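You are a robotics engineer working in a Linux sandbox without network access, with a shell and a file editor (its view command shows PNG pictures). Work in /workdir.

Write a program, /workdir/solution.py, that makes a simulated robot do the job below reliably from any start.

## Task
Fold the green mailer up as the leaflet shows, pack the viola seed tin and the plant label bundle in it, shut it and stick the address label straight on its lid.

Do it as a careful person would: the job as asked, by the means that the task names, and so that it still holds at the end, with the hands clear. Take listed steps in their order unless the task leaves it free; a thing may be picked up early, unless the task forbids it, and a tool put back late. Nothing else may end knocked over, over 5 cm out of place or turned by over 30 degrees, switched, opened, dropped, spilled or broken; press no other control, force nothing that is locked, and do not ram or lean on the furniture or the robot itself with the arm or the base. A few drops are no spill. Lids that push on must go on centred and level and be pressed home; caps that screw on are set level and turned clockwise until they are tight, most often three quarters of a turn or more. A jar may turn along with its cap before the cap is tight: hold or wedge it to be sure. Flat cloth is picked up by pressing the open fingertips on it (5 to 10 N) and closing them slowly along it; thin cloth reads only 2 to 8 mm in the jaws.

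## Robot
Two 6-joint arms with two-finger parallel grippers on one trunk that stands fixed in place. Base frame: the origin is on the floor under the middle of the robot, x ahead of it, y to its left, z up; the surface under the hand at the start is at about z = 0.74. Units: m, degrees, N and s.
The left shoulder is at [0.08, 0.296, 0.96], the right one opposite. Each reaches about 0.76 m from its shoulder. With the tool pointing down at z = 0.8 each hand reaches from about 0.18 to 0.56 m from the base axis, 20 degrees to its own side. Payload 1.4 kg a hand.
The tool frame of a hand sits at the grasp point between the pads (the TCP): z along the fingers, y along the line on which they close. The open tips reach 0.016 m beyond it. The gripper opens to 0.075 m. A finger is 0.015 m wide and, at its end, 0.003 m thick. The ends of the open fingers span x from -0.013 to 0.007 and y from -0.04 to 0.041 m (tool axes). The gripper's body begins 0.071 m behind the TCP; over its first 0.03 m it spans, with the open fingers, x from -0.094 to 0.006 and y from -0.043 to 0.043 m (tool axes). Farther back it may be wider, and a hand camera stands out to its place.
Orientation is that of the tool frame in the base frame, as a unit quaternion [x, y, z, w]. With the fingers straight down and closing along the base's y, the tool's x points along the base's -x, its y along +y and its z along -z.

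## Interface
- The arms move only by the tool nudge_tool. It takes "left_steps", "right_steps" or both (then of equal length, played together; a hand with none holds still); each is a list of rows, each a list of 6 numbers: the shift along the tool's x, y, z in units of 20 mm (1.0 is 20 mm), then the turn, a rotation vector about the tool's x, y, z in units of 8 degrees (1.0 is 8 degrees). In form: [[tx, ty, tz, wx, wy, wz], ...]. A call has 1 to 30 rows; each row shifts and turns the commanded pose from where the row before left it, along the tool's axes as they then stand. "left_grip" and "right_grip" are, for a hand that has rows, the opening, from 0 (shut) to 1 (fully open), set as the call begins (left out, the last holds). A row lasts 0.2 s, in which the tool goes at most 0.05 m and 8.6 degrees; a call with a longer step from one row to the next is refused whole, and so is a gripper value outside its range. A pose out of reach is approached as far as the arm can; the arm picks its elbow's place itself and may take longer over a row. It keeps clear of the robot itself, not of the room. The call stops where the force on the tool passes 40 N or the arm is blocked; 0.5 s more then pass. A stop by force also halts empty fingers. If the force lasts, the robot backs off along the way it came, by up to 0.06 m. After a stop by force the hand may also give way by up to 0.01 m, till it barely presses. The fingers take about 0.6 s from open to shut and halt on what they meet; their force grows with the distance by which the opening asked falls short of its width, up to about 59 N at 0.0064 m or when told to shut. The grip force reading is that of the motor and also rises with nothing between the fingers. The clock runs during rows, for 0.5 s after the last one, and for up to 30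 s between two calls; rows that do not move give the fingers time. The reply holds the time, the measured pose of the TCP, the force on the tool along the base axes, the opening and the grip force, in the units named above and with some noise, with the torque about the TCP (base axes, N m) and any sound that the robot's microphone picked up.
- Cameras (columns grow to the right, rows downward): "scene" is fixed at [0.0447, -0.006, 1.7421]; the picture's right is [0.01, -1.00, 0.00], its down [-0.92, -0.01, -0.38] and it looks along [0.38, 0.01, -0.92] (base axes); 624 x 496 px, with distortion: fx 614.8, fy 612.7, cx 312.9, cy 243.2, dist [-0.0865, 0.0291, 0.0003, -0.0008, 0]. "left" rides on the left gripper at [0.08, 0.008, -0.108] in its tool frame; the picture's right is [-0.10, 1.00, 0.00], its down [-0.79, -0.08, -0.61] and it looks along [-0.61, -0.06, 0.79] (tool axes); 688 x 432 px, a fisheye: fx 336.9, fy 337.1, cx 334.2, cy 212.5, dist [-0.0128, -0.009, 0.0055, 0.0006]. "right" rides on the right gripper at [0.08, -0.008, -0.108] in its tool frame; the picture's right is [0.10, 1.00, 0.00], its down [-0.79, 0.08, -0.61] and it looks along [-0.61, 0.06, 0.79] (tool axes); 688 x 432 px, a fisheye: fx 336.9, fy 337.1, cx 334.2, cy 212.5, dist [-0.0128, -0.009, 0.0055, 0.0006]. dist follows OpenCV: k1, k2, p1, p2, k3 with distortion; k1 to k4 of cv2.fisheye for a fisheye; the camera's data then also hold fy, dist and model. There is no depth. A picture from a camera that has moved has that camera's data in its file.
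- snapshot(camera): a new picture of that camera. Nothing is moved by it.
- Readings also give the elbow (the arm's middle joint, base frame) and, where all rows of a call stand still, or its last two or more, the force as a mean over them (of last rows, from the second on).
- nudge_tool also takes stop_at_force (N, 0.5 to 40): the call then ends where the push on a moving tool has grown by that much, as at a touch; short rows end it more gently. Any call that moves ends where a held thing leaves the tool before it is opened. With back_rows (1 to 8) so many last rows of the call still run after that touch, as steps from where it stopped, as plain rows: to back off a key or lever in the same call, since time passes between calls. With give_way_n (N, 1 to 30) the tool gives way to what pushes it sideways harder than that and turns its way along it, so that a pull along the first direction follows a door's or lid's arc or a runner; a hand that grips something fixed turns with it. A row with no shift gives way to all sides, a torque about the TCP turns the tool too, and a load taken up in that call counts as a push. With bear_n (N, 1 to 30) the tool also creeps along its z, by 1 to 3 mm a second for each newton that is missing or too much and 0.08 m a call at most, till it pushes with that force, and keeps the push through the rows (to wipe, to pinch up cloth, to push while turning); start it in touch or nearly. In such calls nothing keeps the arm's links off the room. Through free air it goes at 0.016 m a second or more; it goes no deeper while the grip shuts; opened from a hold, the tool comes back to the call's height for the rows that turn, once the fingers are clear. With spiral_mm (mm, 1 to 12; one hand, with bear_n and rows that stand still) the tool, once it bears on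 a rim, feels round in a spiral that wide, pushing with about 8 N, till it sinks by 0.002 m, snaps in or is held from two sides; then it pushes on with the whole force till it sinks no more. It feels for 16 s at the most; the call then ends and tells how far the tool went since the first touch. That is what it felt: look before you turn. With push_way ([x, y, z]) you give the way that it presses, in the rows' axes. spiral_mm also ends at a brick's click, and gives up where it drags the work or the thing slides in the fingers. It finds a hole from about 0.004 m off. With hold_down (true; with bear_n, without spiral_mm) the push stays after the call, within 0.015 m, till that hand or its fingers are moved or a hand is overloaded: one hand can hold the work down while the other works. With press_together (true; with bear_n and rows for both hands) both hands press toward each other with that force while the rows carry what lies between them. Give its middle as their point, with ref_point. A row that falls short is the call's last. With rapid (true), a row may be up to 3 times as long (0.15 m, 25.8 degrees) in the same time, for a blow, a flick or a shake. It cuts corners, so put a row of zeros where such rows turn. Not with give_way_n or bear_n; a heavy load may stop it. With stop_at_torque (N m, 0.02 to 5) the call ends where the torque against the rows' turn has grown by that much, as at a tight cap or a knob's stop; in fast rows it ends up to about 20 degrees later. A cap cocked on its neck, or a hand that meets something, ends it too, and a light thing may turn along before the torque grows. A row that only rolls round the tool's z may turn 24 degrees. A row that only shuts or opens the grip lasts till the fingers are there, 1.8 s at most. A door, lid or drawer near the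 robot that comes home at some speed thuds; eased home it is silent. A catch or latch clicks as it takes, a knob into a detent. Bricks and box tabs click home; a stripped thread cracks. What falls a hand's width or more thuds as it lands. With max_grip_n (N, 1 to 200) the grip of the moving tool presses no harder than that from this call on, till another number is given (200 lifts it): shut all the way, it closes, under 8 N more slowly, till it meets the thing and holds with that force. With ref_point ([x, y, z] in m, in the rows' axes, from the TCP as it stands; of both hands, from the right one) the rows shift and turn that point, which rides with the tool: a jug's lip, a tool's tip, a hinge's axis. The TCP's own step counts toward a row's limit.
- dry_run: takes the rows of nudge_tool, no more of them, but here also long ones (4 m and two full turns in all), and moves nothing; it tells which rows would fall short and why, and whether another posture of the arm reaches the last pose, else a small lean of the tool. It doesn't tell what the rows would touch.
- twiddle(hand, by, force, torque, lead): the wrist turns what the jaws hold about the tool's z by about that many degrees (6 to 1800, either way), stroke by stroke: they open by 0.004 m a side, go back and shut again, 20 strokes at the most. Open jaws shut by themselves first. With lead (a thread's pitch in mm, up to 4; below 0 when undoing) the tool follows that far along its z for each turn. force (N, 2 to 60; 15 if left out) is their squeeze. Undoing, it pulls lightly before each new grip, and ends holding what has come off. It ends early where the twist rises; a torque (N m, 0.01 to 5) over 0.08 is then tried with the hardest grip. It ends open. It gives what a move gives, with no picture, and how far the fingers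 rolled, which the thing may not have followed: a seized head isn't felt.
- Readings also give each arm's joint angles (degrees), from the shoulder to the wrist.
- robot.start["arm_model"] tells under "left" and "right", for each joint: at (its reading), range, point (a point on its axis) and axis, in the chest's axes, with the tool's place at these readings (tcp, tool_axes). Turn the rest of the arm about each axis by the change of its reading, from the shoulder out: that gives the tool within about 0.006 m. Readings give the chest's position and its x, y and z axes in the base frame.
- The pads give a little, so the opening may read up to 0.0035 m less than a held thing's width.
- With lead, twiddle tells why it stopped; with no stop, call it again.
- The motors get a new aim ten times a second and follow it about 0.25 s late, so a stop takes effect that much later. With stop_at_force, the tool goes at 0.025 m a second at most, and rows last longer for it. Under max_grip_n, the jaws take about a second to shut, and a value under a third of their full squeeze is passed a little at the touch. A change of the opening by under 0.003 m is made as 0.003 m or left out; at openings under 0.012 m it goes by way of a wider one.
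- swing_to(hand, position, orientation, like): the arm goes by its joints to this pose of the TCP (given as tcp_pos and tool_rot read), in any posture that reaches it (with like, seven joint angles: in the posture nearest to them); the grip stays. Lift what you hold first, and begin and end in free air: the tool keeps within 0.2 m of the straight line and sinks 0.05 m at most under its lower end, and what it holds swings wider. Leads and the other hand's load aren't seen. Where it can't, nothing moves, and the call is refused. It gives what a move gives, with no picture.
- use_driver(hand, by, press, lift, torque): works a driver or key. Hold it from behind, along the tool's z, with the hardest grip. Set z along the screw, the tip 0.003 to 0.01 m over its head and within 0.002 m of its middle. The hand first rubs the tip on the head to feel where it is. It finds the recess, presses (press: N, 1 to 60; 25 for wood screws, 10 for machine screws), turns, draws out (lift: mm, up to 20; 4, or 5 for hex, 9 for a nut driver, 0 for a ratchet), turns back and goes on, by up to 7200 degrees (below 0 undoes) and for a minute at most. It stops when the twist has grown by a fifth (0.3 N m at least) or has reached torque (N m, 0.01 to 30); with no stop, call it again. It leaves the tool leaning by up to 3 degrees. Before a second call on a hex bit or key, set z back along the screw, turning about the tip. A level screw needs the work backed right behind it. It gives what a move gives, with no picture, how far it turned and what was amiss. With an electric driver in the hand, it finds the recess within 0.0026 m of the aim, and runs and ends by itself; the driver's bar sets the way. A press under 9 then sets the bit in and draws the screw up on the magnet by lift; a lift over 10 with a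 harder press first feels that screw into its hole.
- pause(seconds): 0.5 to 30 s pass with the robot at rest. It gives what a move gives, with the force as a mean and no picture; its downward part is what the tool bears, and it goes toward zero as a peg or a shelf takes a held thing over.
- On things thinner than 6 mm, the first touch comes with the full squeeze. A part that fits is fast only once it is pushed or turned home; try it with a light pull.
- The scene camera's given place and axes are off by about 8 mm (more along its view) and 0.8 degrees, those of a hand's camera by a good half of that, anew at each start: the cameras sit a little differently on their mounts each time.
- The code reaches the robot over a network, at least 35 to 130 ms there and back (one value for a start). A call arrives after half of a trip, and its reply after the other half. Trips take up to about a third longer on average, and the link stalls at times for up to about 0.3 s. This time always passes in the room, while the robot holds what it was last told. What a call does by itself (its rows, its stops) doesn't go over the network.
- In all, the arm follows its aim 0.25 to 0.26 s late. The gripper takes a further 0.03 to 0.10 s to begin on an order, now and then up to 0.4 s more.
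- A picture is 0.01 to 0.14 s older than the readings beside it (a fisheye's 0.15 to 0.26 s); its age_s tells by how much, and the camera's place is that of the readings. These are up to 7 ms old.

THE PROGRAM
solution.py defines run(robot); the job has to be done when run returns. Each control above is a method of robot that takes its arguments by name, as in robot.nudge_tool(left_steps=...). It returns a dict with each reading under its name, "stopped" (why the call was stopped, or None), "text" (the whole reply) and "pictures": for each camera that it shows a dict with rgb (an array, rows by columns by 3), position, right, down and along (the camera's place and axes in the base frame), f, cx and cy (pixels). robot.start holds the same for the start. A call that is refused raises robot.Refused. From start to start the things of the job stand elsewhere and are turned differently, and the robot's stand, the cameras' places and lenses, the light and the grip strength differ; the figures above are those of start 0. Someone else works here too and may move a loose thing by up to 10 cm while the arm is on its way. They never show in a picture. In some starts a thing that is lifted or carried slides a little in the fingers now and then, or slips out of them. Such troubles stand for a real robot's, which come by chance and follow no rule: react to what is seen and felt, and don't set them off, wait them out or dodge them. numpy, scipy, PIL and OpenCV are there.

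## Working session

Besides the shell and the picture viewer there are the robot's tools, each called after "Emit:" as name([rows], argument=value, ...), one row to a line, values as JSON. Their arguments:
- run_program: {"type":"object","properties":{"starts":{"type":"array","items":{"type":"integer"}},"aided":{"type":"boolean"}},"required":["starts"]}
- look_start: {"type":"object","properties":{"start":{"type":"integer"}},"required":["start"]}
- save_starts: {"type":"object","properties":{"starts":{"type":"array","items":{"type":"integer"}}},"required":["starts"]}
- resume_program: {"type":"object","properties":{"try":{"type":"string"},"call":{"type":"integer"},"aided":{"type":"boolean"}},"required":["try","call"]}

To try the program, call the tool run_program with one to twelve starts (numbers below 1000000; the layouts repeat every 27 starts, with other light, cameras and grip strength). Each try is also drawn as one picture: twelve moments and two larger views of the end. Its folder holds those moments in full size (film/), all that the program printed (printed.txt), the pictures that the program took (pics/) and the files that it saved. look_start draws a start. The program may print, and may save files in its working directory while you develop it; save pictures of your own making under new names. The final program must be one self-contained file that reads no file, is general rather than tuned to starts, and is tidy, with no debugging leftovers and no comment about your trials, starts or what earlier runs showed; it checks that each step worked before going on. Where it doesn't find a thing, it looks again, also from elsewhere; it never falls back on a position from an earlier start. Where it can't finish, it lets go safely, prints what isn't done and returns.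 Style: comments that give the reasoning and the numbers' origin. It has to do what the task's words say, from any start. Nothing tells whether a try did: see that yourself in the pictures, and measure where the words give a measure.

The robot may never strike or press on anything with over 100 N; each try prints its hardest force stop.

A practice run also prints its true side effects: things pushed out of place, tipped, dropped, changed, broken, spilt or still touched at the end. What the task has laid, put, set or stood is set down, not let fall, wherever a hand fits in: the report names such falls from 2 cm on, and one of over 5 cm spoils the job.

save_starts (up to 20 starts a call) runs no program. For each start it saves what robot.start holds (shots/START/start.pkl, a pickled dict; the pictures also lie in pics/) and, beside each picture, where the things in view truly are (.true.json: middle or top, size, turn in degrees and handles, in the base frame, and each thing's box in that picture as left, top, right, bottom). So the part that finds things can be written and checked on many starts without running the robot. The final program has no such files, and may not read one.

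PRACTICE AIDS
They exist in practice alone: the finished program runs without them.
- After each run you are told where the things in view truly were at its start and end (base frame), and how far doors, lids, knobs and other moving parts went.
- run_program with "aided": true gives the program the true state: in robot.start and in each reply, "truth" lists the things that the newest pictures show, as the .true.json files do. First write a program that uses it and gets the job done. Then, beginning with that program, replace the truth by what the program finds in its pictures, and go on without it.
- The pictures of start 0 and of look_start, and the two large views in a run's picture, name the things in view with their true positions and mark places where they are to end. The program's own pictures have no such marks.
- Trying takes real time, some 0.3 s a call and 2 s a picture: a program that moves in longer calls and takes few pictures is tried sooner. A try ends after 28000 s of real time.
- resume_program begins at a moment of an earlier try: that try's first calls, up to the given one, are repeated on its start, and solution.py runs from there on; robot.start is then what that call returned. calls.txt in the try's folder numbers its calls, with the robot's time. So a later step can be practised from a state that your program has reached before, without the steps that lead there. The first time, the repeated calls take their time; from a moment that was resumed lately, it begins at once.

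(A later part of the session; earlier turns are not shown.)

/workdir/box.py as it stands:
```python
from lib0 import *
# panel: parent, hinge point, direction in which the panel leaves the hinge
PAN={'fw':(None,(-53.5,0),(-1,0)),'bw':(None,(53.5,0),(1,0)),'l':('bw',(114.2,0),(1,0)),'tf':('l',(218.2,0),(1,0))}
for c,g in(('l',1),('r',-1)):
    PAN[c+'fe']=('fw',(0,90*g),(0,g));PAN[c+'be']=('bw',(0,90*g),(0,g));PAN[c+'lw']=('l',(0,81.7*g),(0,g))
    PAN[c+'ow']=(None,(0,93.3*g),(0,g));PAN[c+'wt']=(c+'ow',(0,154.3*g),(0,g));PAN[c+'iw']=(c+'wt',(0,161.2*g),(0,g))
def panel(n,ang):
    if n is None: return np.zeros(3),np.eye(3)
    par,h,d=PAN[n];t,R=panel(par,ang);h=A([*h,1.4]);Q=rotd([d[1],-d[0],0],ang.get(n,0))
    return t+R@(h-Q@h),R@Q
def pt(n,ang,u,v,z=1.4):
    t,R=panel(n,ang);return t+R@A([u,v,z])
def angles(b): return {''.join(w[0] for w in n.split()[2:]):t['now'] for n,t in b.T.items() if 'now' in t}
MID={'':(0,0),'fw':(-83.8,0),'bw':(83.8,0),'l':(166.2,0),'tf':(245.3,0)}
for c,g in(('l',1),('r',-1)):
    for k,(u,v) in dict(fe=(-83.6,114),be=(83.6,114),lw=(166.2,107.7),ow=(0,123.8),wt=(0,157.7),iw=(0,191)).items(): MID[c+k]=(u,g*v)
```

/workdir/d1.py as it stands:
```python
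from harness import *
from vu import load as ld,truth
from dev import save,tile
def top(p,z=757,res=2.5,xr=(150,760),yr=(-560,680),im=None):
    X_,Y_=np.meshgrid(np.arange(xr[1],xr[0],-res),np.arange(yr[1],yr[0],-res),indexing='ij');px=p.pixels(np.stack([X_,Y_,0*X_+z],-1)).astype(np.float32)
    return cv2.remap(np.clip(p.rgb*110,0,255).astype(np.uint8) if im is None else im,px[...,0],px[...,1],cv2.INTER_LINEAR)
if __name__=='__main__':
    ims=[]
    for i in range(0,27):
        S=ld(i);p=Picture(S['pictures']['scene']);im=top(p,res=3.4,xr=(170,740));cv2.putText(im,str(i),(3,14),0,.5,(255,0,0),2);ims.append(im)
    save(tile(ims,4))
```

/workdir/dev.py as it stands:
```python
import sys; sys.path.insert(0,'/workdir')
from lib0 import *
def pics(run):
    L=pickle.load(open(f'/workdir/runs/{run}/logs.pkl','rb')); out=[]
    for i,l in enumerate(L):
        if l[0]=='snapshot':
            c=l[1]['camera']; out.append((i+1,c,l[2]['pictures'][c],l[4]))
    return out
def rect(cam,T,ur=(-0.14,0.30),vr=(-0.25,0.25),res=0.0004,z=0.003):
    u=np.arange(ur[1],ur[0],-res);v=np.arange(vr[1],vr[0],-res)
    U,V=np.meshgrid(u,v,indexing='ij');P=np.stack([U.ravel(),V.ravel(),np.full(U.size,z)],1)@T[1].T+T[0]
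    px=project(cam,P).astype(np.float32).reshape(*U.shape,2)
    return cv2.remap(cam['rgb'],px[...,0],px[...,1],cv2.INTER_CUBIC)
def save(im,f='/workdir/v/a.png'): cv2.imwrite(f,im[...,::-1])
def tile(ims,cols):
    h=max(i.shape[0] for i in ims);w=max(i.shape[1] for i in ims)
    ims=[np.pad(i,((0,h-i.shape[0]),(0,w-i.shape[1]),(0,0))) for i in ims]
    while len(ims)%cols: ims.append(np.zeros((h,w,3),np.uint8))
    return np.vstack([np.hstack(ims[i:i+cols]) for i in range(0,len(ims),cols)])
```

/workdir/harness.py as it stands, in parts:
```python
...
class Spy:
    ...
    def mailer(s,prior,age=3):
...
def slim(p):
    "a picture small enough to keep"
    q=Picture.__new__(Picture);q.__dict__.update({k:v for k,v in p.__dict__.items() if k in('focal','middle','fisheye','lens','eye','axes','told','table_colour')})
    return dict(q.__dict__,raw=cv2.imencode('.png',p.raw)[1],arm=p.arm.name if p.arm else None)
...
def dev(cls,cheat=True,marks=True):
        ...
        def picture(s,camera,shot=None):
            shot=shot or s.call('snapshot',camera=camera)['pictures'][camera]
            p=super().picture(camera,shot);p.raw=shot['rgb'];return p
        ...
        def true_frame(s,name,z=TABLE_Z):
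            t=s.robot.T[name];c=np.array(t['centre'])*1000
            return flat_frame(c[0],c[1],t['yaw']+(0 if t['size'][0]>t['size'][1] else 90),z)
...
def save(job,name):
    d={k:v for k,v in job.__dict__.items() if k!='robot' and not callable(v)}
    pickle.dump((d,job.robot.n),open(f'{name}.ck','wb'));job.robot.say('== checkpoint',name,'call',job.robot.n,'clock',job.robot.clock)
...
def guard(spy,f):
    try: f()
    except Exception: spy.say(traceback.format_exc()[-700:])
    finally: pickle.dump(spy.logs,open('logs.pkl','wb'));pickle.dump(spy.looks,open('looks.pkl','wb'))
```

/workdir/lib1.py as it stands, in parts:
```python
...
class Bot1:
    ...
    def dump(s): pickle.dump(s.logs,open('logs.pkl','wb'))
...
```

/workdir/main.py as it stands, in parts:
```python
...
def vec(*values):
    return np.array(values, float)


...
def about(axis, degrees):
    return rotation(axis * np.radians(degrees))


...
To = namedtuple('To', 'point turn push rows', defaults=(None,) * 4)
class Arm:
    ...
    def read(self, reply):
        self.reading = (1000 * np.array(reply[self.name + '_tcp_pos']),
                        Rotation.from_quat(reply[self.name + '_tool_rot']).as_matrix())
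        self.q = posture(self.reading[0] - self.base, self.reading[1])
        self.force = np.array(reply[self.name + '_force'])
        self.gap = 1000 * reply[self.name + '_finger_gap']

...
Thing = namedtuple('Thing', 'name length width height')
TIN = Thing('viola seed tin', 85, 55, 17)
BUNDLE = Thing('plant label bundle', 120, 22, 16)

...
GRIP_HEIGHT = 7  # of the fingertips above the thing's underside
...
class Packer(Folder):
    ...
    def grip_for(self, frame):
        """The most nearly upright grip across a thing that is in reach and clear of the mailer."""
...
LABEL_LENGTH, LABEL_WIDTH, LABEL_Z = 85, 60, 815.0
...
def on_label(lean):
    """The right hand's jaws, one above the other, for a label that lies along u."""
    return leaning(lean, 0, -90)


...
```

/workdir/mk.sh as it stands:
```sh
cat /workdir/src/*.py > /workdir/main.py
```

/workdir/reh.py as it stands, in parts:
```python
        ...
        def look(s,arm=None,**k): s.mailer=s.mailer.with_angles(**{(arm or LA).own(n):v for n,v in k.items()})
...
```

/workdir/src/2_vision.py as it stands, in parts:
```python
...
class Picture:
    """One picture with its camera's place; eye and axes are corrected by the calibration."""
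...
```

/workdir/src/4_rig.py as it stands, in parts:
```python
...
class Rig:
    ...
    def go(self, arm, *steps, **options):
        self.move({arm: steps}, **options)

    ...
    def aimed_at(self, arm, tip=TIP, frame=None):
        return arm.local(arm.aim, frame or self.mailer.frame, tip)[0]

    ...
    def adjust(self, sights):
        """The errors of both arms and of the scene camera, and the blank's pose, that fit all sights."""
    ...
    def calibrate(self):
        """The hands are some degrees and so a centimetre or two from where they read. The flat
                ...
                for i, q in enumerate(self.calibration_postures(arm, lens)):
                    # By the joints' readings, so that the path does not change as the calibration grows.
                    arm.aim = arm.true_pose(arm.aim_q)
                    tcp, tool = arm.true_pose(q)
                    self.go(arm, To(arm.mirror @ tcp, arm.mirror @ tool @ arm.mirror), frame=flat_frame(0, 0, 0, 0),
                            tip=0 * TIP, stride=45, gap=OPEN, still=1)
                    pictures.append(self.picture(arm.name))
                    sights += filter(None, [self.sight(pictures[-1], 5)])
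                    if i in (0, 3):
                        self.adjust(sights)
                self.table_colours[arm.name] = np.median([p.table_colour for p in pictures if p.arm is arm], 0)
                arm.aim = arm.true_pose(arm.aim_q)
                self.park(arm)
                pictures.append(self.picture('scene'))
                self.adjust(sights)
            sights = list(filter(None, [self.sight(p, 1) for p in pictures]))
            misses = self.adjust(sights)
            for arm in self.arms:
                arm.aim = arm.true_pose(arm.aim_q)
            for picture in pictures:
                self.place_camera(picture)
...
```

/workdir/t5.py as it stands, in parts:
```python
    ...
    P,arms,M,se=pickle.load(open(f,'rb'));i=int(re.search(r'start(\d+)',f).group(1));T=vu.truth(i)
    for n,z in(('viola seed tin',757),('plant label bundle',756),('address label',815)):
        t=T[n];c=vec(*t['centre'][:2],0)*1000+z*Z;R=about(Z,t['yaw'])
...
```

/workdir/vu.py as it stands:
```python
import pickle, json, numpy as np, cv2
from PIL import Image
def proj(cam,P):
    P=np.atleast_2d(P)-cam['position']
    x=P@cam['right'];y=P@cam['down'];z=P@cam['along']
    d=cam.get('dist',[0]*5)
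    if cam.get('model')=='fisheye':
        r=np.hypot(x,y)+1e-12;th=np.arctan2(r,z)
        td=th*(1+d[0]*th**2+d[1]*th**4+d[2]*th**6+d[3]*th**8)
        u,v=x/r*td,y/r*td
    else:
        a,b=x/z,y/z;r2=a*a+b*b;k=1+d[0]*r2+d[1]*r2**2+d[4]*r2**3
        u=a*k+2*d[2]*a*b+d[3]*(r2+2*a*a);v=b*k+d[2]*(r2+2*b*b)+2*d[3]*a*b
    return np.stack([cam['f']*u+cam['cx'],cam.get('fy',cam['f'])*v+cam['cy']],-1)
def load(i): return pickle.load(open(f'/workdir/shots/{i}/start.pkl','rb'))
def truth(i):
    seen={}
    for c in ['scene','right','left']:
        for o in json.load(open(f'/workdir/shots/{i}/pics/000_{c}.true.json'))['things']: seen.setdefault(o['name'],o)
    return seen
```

View /workdir/start0/pics/000_scene.png

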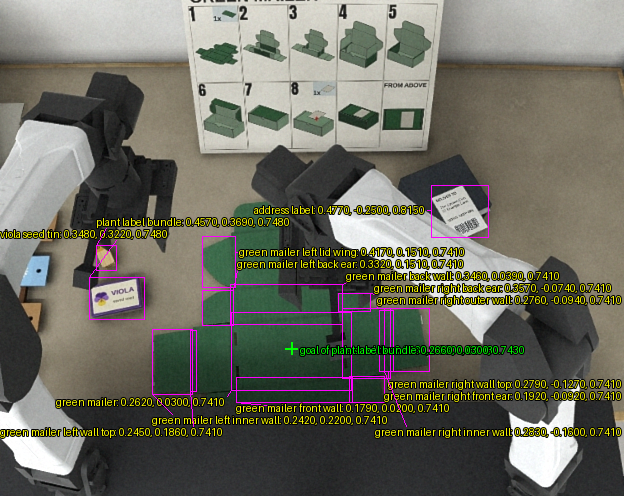

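```bash
cd /workdir; cat > d2.py <<'E'
from d1 import *
import sys
ims=[]
for i in map(int,sys.argv[1:]):
    S=ld(i);p=Picture(S['pictures']['scene']);im=top(p,z=742,res=2.5,xr=(130,800),yr=(-600,620));cv2.putText(im,str(i),(3,14),0,.5,(255,0,0),2)
    T=truth(i)
    def px(x,y): return int((620-y)/2.5),int((800-x)/2.5)
    for x in(200,400,600): cv2.line(im,px(x,620),px(x,590),(255,0,0),1)
    cv2.drawMarker(im,px(400,0),(255,255,0),0,10)
    for n,c in(('viola seed tin',(255,0,255)),('plant label bundle',(255,128,0)),('address label',(0,255,255))):
        if n in T:
            t=T[n];cc=np.array(t['centre'])*1000;s=np.array(t['size'])*1000;R=about(Z,t['yaw'])
            pts=np.array([px(*(cc+R@vec(a*s[0]/2,b*s[1]/2,0))[:2]) for a,b in((1,1),(1,-1),(-1,-1),(-1,1))]);cv2.polylines(im,[pts],True,c,1)
    ims.append(im)
save(tile(ims,3))
E
python d2.py 0 1 2 3 4 5 6 7 8 9 10 11 12 13 14; cp v/a.png v/b.png; python d2.py 15 16 17 18 19 20 21 22 23 24 25 26; ls -la v
```

```text
total 5072
drwxr-xr-x  2 agent agent    4096 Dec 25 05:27 .
drwxr-xr-x 10 agent agent    4096 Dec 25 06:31 ..
-rw-r--r--  1 agent agent    6158 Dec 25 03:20 039g.ck
-rw-r--r--  1 agent agent    6158 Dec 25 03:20 039i.ck
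-rw-r--r--  1 agent agent    6158 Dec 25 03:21 039j.ck
-rw-r--r--  1 agent agent    6179 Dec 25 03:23 040j.ck
-rw-r--r--  1 agent agent    6145 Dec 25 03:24 040k.ck
-rw-r--r--  1 agent agent    6192 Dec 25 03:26 041l.ck
-rw-r--r--  1 agent agent    6192 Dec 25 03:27 041m.ck
-rw-r--r--  1 agent agent    6192 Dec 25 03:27 041n.ck
-rw-r--r--  1 agent agent    6192 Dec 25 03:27 041o.ck
-rw-r--r--  1 agent agent    6192 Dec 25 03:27 041p.ck
-rw-r--r--  1 agent agent    6192 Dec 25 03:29 042m.ck
-rw-r--r--  1 agent agent    6192 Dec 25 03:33 044m.ck
-rw-r--r--  1 agent agent    6192 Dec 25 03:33 044n.ck
-rw-r--r--  1 agent agent    6192 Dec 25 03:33 044o.ck
-rw-r--r--  1 agent agent    6192 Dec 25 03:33 044p.ck
-rw-r--r--  1 agent agent    6192 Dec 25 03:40 047n.ck
-rw-r--r--  1 agent agent    5927 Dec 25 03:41 048q.ck
-rw-r--r--  1 agent agent    6158 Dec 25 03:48 049k.ck
-rw-r--r--  1 agent agent    6192 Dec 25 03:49 050j.ck
-rw-r--r--  1 agent agent    6158 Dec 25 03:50 050k.ck
-rw-r--r--  1 agent agent    6158 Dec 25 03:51 050l.ck
-rw-r--r--  1 agent agent    6158 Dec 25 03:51 050m.ck
-rw-r--r--  1 agent agent    6158 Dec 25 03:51 050n.ck
-rw-r--r--  1 agent agent    5850 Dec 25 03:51 050p.ck
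-rw-r--r--  1 agent agent    6195 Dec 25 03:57 051l.ck
-rw-r--r--  1 agent agent    6222 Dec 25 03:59 052m.ck
-rw-r--r--  1 agent agent    6222 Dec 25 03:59 052n.ck
-rw-r--r--  1 agent agent    6182 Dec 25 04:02 054p.ck
-rw-r--r--  1 agent agent    6145 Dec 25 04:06 056q.ck
-rw-r--r--  1 agent agent    6145 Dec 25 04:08 057q.ck
-rw-r--r--  1 agent agent    6195 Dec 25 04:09 058p.ck
-rw-r--r--  1 agent agent    6182 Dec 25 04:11 060o.ck
-rw-r--r--  1 agent agent    6182 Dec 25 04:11 060p.ck
-rw-r--r--  1 agent agent    6158 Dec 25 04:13 061o.ck
-rw-r--r--  1 agent agent    6158 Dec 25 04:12 061p.ck
-rw-r--r--  1 agent agent    6158 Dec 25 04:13 061q.ck
-rw-r--r--  1 agent agent    6158 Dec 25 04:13 061r.ck
-rw-r--r--  1 agent agent    6192 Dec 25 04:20 062s.ck
-rw-r--r--  1 agent agent    6158 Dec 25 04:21 062t.ck
-rw-r--r--  1 agent agent    6158 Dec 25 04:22 062u.ck
-rw-r--r--  1 agent agent    6192 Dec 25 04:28 063s.ck
-rw-r--r--  1 agent agent    6192 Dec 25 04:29 063t.ck
-rw-r--r--  1 agent agent    6158 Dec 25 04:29 063u.ck
-rw-r--r--  1 agent agent    6192 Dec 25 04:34 064u.ck
-rw-r--r--  1 agent agent    6195 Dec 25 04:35 064v.ck
-rw-r--r--  1 agent agent    6195 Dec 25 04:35 064w.ck
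-rw-r--r--  1 agent agent    6229 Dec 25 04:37 065u.ck
-rw-r--r--  1 agent agent    6229 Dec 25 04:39 066u.ck
-rw-r--r--  1 agent agent    6229 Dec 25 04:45 069v.ck
-rw-r--r--  1 agent agent    6229 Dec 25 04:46 069w.ck
-rw-r--r--  1 agent agent    6270 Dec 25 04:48 070x.ck
-rw-r--r--  1 agent agent    6270 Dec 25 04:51 072y.ck
-rw-r--r--  1 agent agent    6270 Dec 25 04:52 072z.ck
-rw-r--r--  1 agent agent    6270 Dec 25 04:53 073a.ck
-rw-r--r--  1 agent agent    6270 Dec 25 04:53 073b.ck
-rw-r--r--  1 agent agent    6227 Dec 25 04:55 074a.ck
-rw-r--r--  1 agent agent    6227 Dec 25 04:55 074b.ck
-rw-r--r--  1 agent agent     485 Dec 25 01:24 C18.pkl
-rw-r--r--  1 agent agent 2025115 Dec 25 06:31 a.png
-rw-r--r--  1 agent agent    5807 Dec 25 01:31 a18.ck
-rw-r--r--  1 agent agent 2539020 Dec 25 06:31 b.png
-rw-r--r--  1 agent agent    5807 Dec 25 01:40 b18.ck
-rw-r--r--  1 agent agent   38859 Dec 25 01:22 cal18.pkl
-rw-r--r--  1 agent agent    5841 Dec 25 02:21 d18.ck
-rw-r--r--  1 agent agent    5875 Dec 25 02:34 e18.ck
-rw-r--r--  1 agent agent    5875 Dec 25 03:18 e38.ck
-rw-r--r--  1 agent agent    5841 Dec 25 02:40 f18.ck
-rw-r--r--  1 agent agent    5841 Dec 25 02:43 g18.ck
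-rw-r--r--  1 agent agent    5875 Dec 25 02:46 h18.ck
-rw-r--r--  1 agent agent    5909 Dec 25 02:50 i18.ck
-rw-r--r--  1 agent agent    5875 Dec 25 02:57 j18.ck
-rw-r--r--  1 agent agent    5875 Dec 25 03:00 k18.ck
-rw-r--r--  1 agent agent    5909 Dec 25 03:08 m18.ck
-rw-r--r--  1 agent agent    5952 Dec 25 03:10 n18.ck
```

View /workdir/v/b.png

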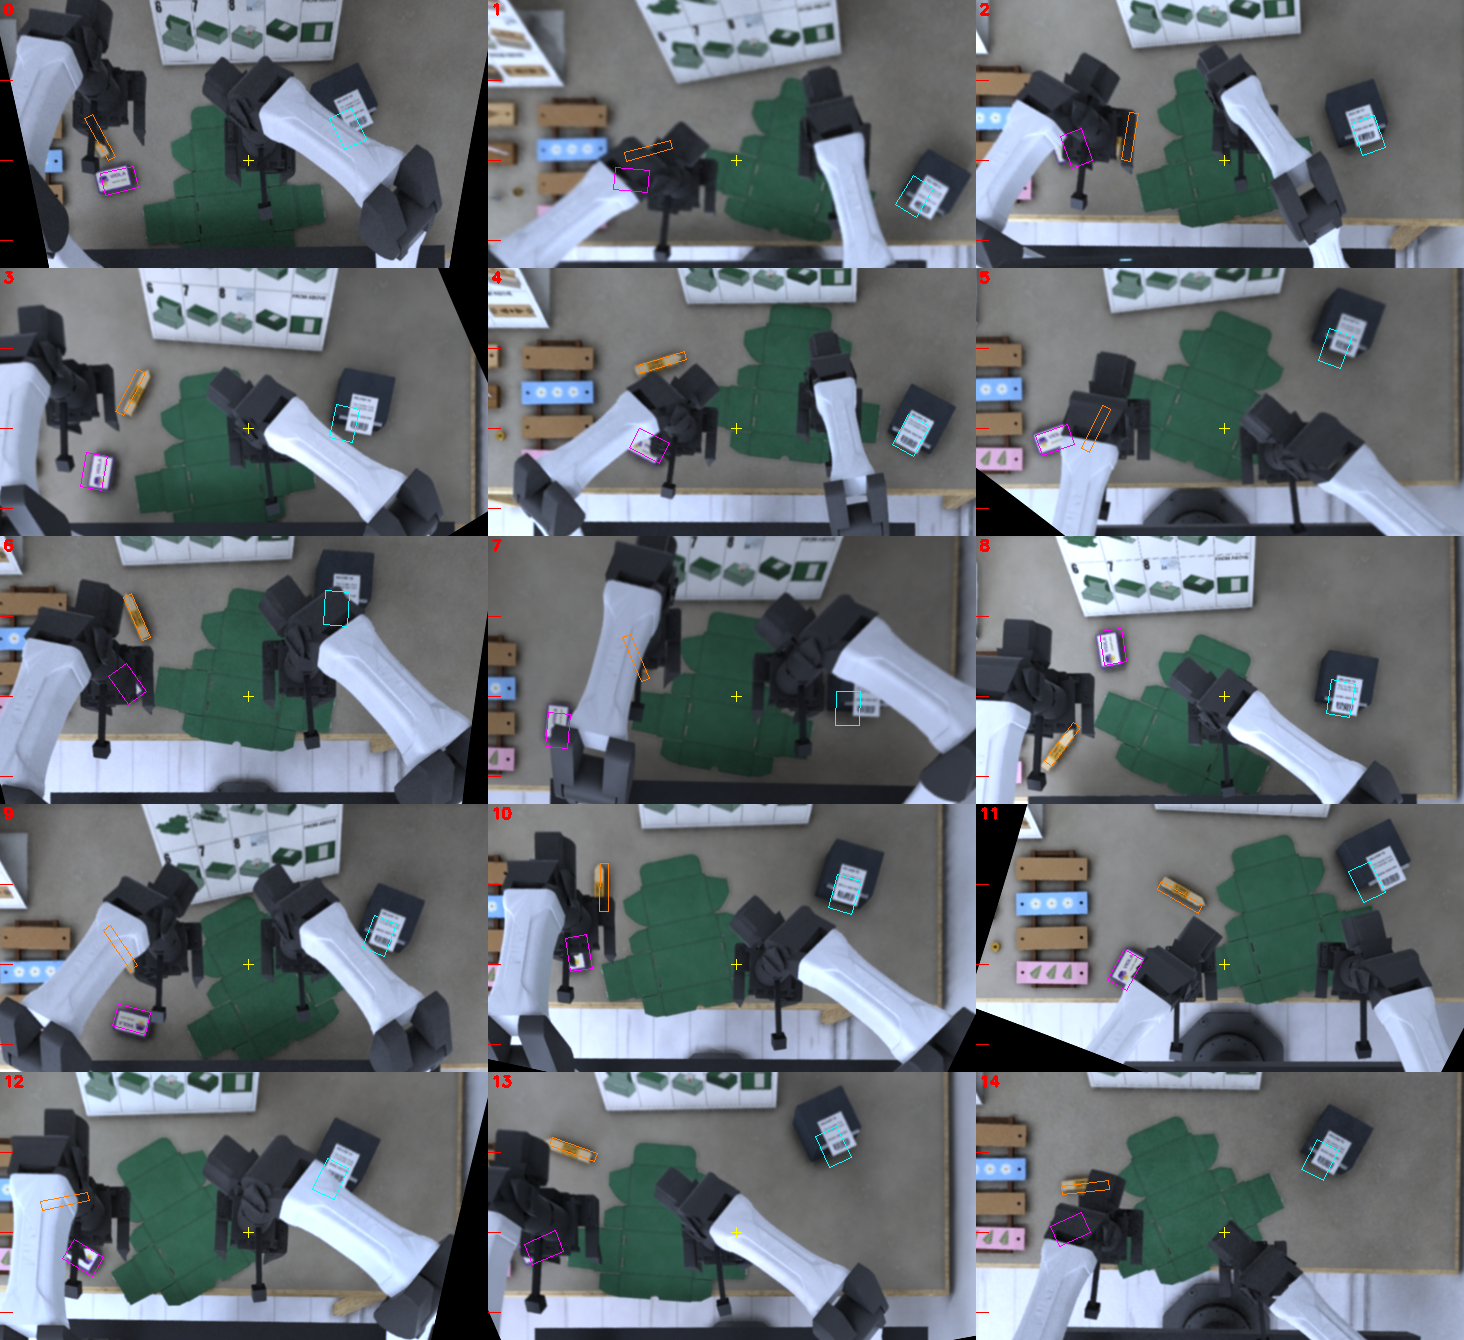

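View /workdir/v/a.png

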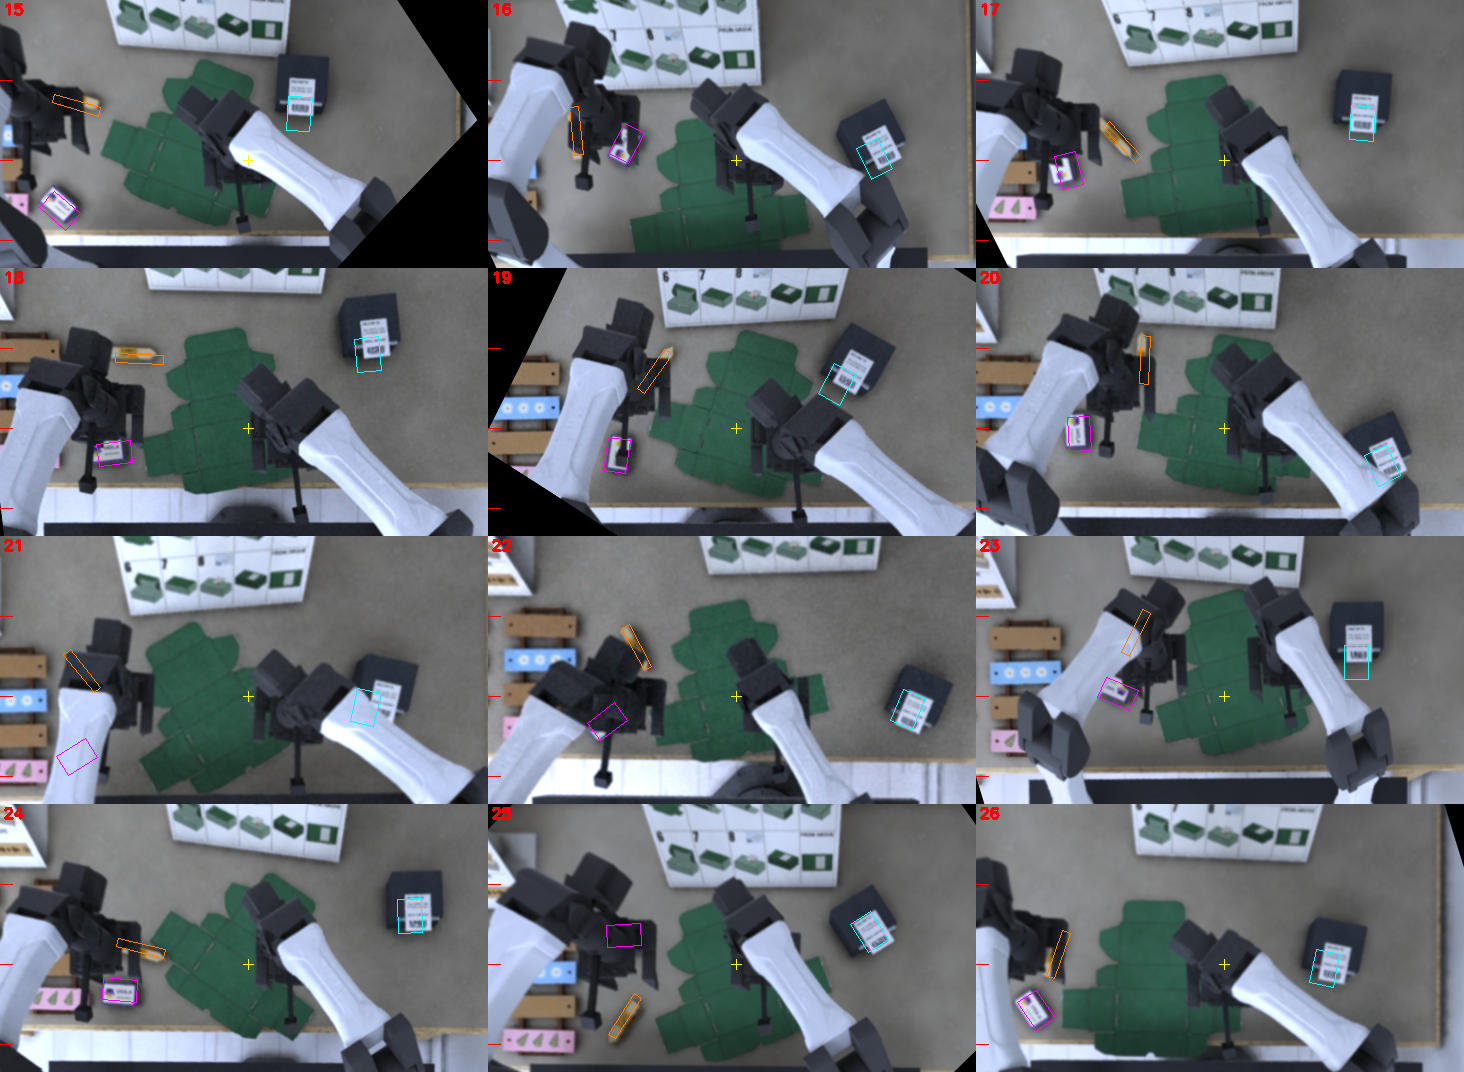

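```bash
cd /workdir; cat geo2.py; cat dev.py | head -60; ls runs | tail -32 | tr '\n' ' '; cat last.sh; du -sh runs; df -h . | tail -1; python - <<'E'
from vu import *
T=truth(18)
for k,v in T.items():
    if not k.startswith('green mailer '): print(k,{a:b for a,b in v.items() if a not in('name','box')})
E
```

```text
"dev: clearance and reach of key poses, with the program's own kinematics"
import sys;sys.path.insert(0,'/workdir')
from main import *
import pickle
np.set_printoptions(suppress=True,linewidth=200,precision=1)
S18=pickle.load(open('/workdir/shots/18/start.pkl','rb'));ARM={h:Arm(h,S18) for h in('left','right')};LA,RA=ARM.values()
ls=np.linspace
def handpts(gap):
    F=[]
    for d in ls(0,87,15):
        th=np.interp(d,[0,20,40,60,70,87],[3,7,12,20,23,23])
        for sg in(1,-1):
            for x in ls(5,-10-65*d/87,2+int(d/10)):
                for t in(0,th): F.append([x,sg*(gap/2+t),16-d,0])
    F=np.array(F);out={'tip':F[F[:,2]>0],'finger':F[F[:,2]<=0]}
    out['body']=np.c_[grid(ls(-94,6,9),ls(-45,45,9),[-71,-86,-101,-115]),np.zeros(324)]
    out['wrist']=np.array([[-44,0,z,32] for z in(-130,-150,-170,-190)],float)
    out['cam']=np.array([[88,0,-118,25]]+[[x,0,-120,7] for x in(10,25,40,55)],float)
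    return out
def pdist(P,poly):
    a=np.array(poly,float);d=np.roll(a,-1,0)-a
    t=np.clip(((P[:,None,:2]-a)*d).sum(2)/(d*d).sum(1),0,1);e=np.linalg.norm(P[:,None,:2]-a-t[...,None]*d,axis=2).min(1)
    c=d[:,0]*(P[:,None,1]-a[:,1])-d[:,1]*(P[:,None,0]-a[:,0]);e[(c>=0).all(1)|(c<=0).all(1)]=0
    return np.hypot(e,P[:,2]-1.4)-1.4
def joints(arm,step,frame,tip=TIP):
    o,ax=frame;ax=ax@arm.mirror;tool=ax@step.turn@arm.mirror
    return arm.joints_for(o+ax@step.point-tool@arm.mirror@tip,tool)
def margin(q): return np.degrees(np.minimum(q-JOINT_LOW,JOINT_HIGH-q))
def cloud(arm,step,frame,gap=0,tip=TIP):
    q=joints(arm,step,frame,tip);o,ax=frame;ax=ax@arm.mirror;tool=ax@step.turn@arm.mirror;tcp=o+ax@step.point-tool@arm.mirror@tip
    out={k:np.c_[P[:,:3]@tool.T+tcp,P[:,3]] for k,P in handpts(gap).items()}
    _,_,Pj,A=linkage(q);Pj=Pj+arm.base
    out['arm']=np.array([[*(Pj[i]+(Pj[i+1]-Pj[i])*t),36] for i in(2,3) for t in ls(0,1,8)])
    out['motor']=np.array([[*(Pj[4]+A[4]*t),30] for t in (30,50,70)])
    return out,q
def clear(C,m,skip=(),lim=8):
    res=[]
    for i,n in enumerate(NAMES):
        t,R=m.shifts[i],m.turns[i]
        if R[2,2]>0.999 and abs(t[2]-740)<0.5: continue
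        for k,P in C.items():
            if (k,n) in skip or n in skip: continue
            d=(pdist((P[:,:3]-t)@R,PANELS[n].outline)-P[:,3]).min()
            if d<lim: res.append((round(float(d)),k,n))
    for k,P in C.items():
        d=(P[:,2]-P[:,3]).min()-743
        if k not in('tip','finger') and d<lim: res.append((round(float(d)),k,'table'))
    return sorted(res)
def between(C,D):
    from scipy.spatial.distance import cdist
    a=np.vstack(list(C.values()));b=np.vstack(list(D.values()))
    return (cdist(a[:,:3],b[:,:3])-a[:,3,None]-b[None,:,3]).min()
def body(C):
    P=np.vstack([v for k,v in C.items() if k!='arm'])
    return (np.hypot(np.maximum(P[:,0]-150,0),np.maximum(P[:,2]-880,0))-P[:,3]).min()
def report(tag,arm,step,m,gap=0,tip=TIP,other=None,skip=(),lim=8):
    C,q=cloud(arm,step,m.frame,gap,tip);mg=margin(q)
    print(tag,f'IK {mg.min():.0f}(j{mg.argmin()}) body {body(C):.0f}','' if other is None else f'other {between(C,other):.0f}',' '.join(f'{k}/{n}:{d}' for d,k,n in clear(C,m,skip,lim)))
    return C
def both(**a): return {**a,**{k+'_r':v for k,v in a.items() if k+'_r' in PANELS}}
TRAY=both(front=88,back=88,front_ear=90,back_ear=90,outer=90,top=82,inner=98,lid=4)
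import sys; sys.path.insert(0,'/workdir')
from lib0 import *
def pics(run):
    L=pickle.load(open(f'/workdir/runs/{run}/logs.pkl','rb')); out=[]
    for i,l in enumerate(L):
        if l[0]=='snapshot':
            c=l[1]['camera']; out.append((i+1,c,l[2]['pictures'][c],l[4]))
    return out
def rect(cam,T,ur=(-0.14,0.30),vr=(-0.25,0.25),res=0.0004,z=0.003):
    u=np.arange(ur[1],ur[0],-res);v=np.arange(vr[1],vr[0],-res)
    U,V=np.meshgrid(u,v,indexing='ij');P=np.stack([U.ravel(),V.ravel(),np.full(U.size,z)],1)@T[1].T+T[0]
    px=project(cam,P).astype(np.float32).reshape(*U.shape,2)
    return cv2.remap(cam['rgb'],px[...,0],px[...,1],cv2.INTER_CUBIC)
def save(im,f='/workdir/v/a.png'): cv2.imwrite(f,im[...,::-1])
def tile(ims,cols):
    h=max(i.shape[0] for i in ims);w=max(i.shape[1] for i in ims)
    ims=[np.pad(i,((0,h-i.shape[0]),(0,w-i.shape[1]),(0,0))) for i in ims]
    while len(ims)%cols: ims.append(np.zeros((h,w,3),np.uint8))
    return np.vstack([np.hstack(ims[i:i+cols]) for i in range(0,len(ims),cols)])
065_start18 066_start18 067_start18 068_start18 069_start18 070_start18 071_start18 072_start18 073_start18 074_start18 075_start1 075_start18 076_start10 076_start18 076_start23 076_start6 077_start18 077_start6 078_start18 079_start18 080_start18 081_start18 082_start18 083_start18 084_start18 085_start18 086_start18 087_start18 088_start18 089_start18 090_start18 091_start18 ls -d /workdir/runs/* | sort | tail -${1:-1} | head -1
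2.8G	runs
/dev/vda        252G  4.3G   77G   6% /
green mailer {'centre': [0.361, 0.026, 0.741], 'size': [0.186, 0.107, 0.003], 'yaw': -80.0, 'tilt': 0, 'foot_top_z': [0.74, 0.743]}
viola seed tin {'centre': [0.336, 0.333, 0.748], 'size': [0.085, 0.055, 0.017], 'yaw': -84.0, 'tilt': 0, 'foot_top_z': [0.74, 0.757]}
plant label bundle {'centre': [0.573, 0.271, 0.748], 'size': [0.12, 0.022, 0.016], 'yaw': 88.0, 'tilt': 0, 'foot_top_z': [0.74, 0.756]}
address label {'centre': [0.583, -0.3, 0.815], 'size': [0.06, 0.085, 0.0], 'yaw': -84.0, 'tilt': 0, 'foot_top_z': [0.814, 0.816]}
```

```bash
cd /workdir; python - <<'E'
s=open('src/4_rig.py').read()
s=s.replace("""                    if i in (0, 3):
                        self.adjust(sights)
""","""                    if i in (0, 3):
                        self.adjust(sights)
                    if i % 4 == 1:  # the arm now hides another part of the table
                        pictures.append(self.picture('scene'))
""")
open('src/4_rig.py','w').write(s)
E
sh mk.sh
cat > solution.py <<'E'
import sys;sys.path.insert(0,'/workdir')
from harness import *
def run(robot):
    spy=Spy(robot)
    def f():
        j=dev(Labeller)(spy);L,R=j.arms
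        P=j.calibrate();save(j,'cal');D=dict(survey=[slim(p) for p in P],pose=j.mailer.pose,hover={})
        j.look();D['true']=j.truth.pose
        for th,n in((TIN,'viola seed tin'),(BUNDLE,'plant label bundle')):
            fr=j.true_frame(n);pitch,turn=j.grip_for(fr)
            j.go(L,To(GRIP_HEIGHT*Z-90*turn[:,2],turn),frame=fr,gap=min(75,th.width+22),stride=35,still=1)
            D['hover'][n]=[slim(j.picture('left')),slim(j.picture('scene'))]
            j.go(L,To(j.aimed_at(L)+50*Z))
        o,ax=j.true_frame('address label',LABEL_Z);fr=o,ax*(np.sign(ax[0,0])*vec(1,1,0)+Z)
        j.go(R,To(vec(-LABEL_LENGTH/2-60,0,60),on_label(42)),frame=fr,gap=34,stride=35,still=1)
        D['hover']['address label']=[slim(j.picture('right')),slim(j.picture('scene'))]
        D['T']=spy.T;pickle.dump(D,open('survey.pkl','wb'))
    guard(spy,f)
E
```

```text
(no output)
```

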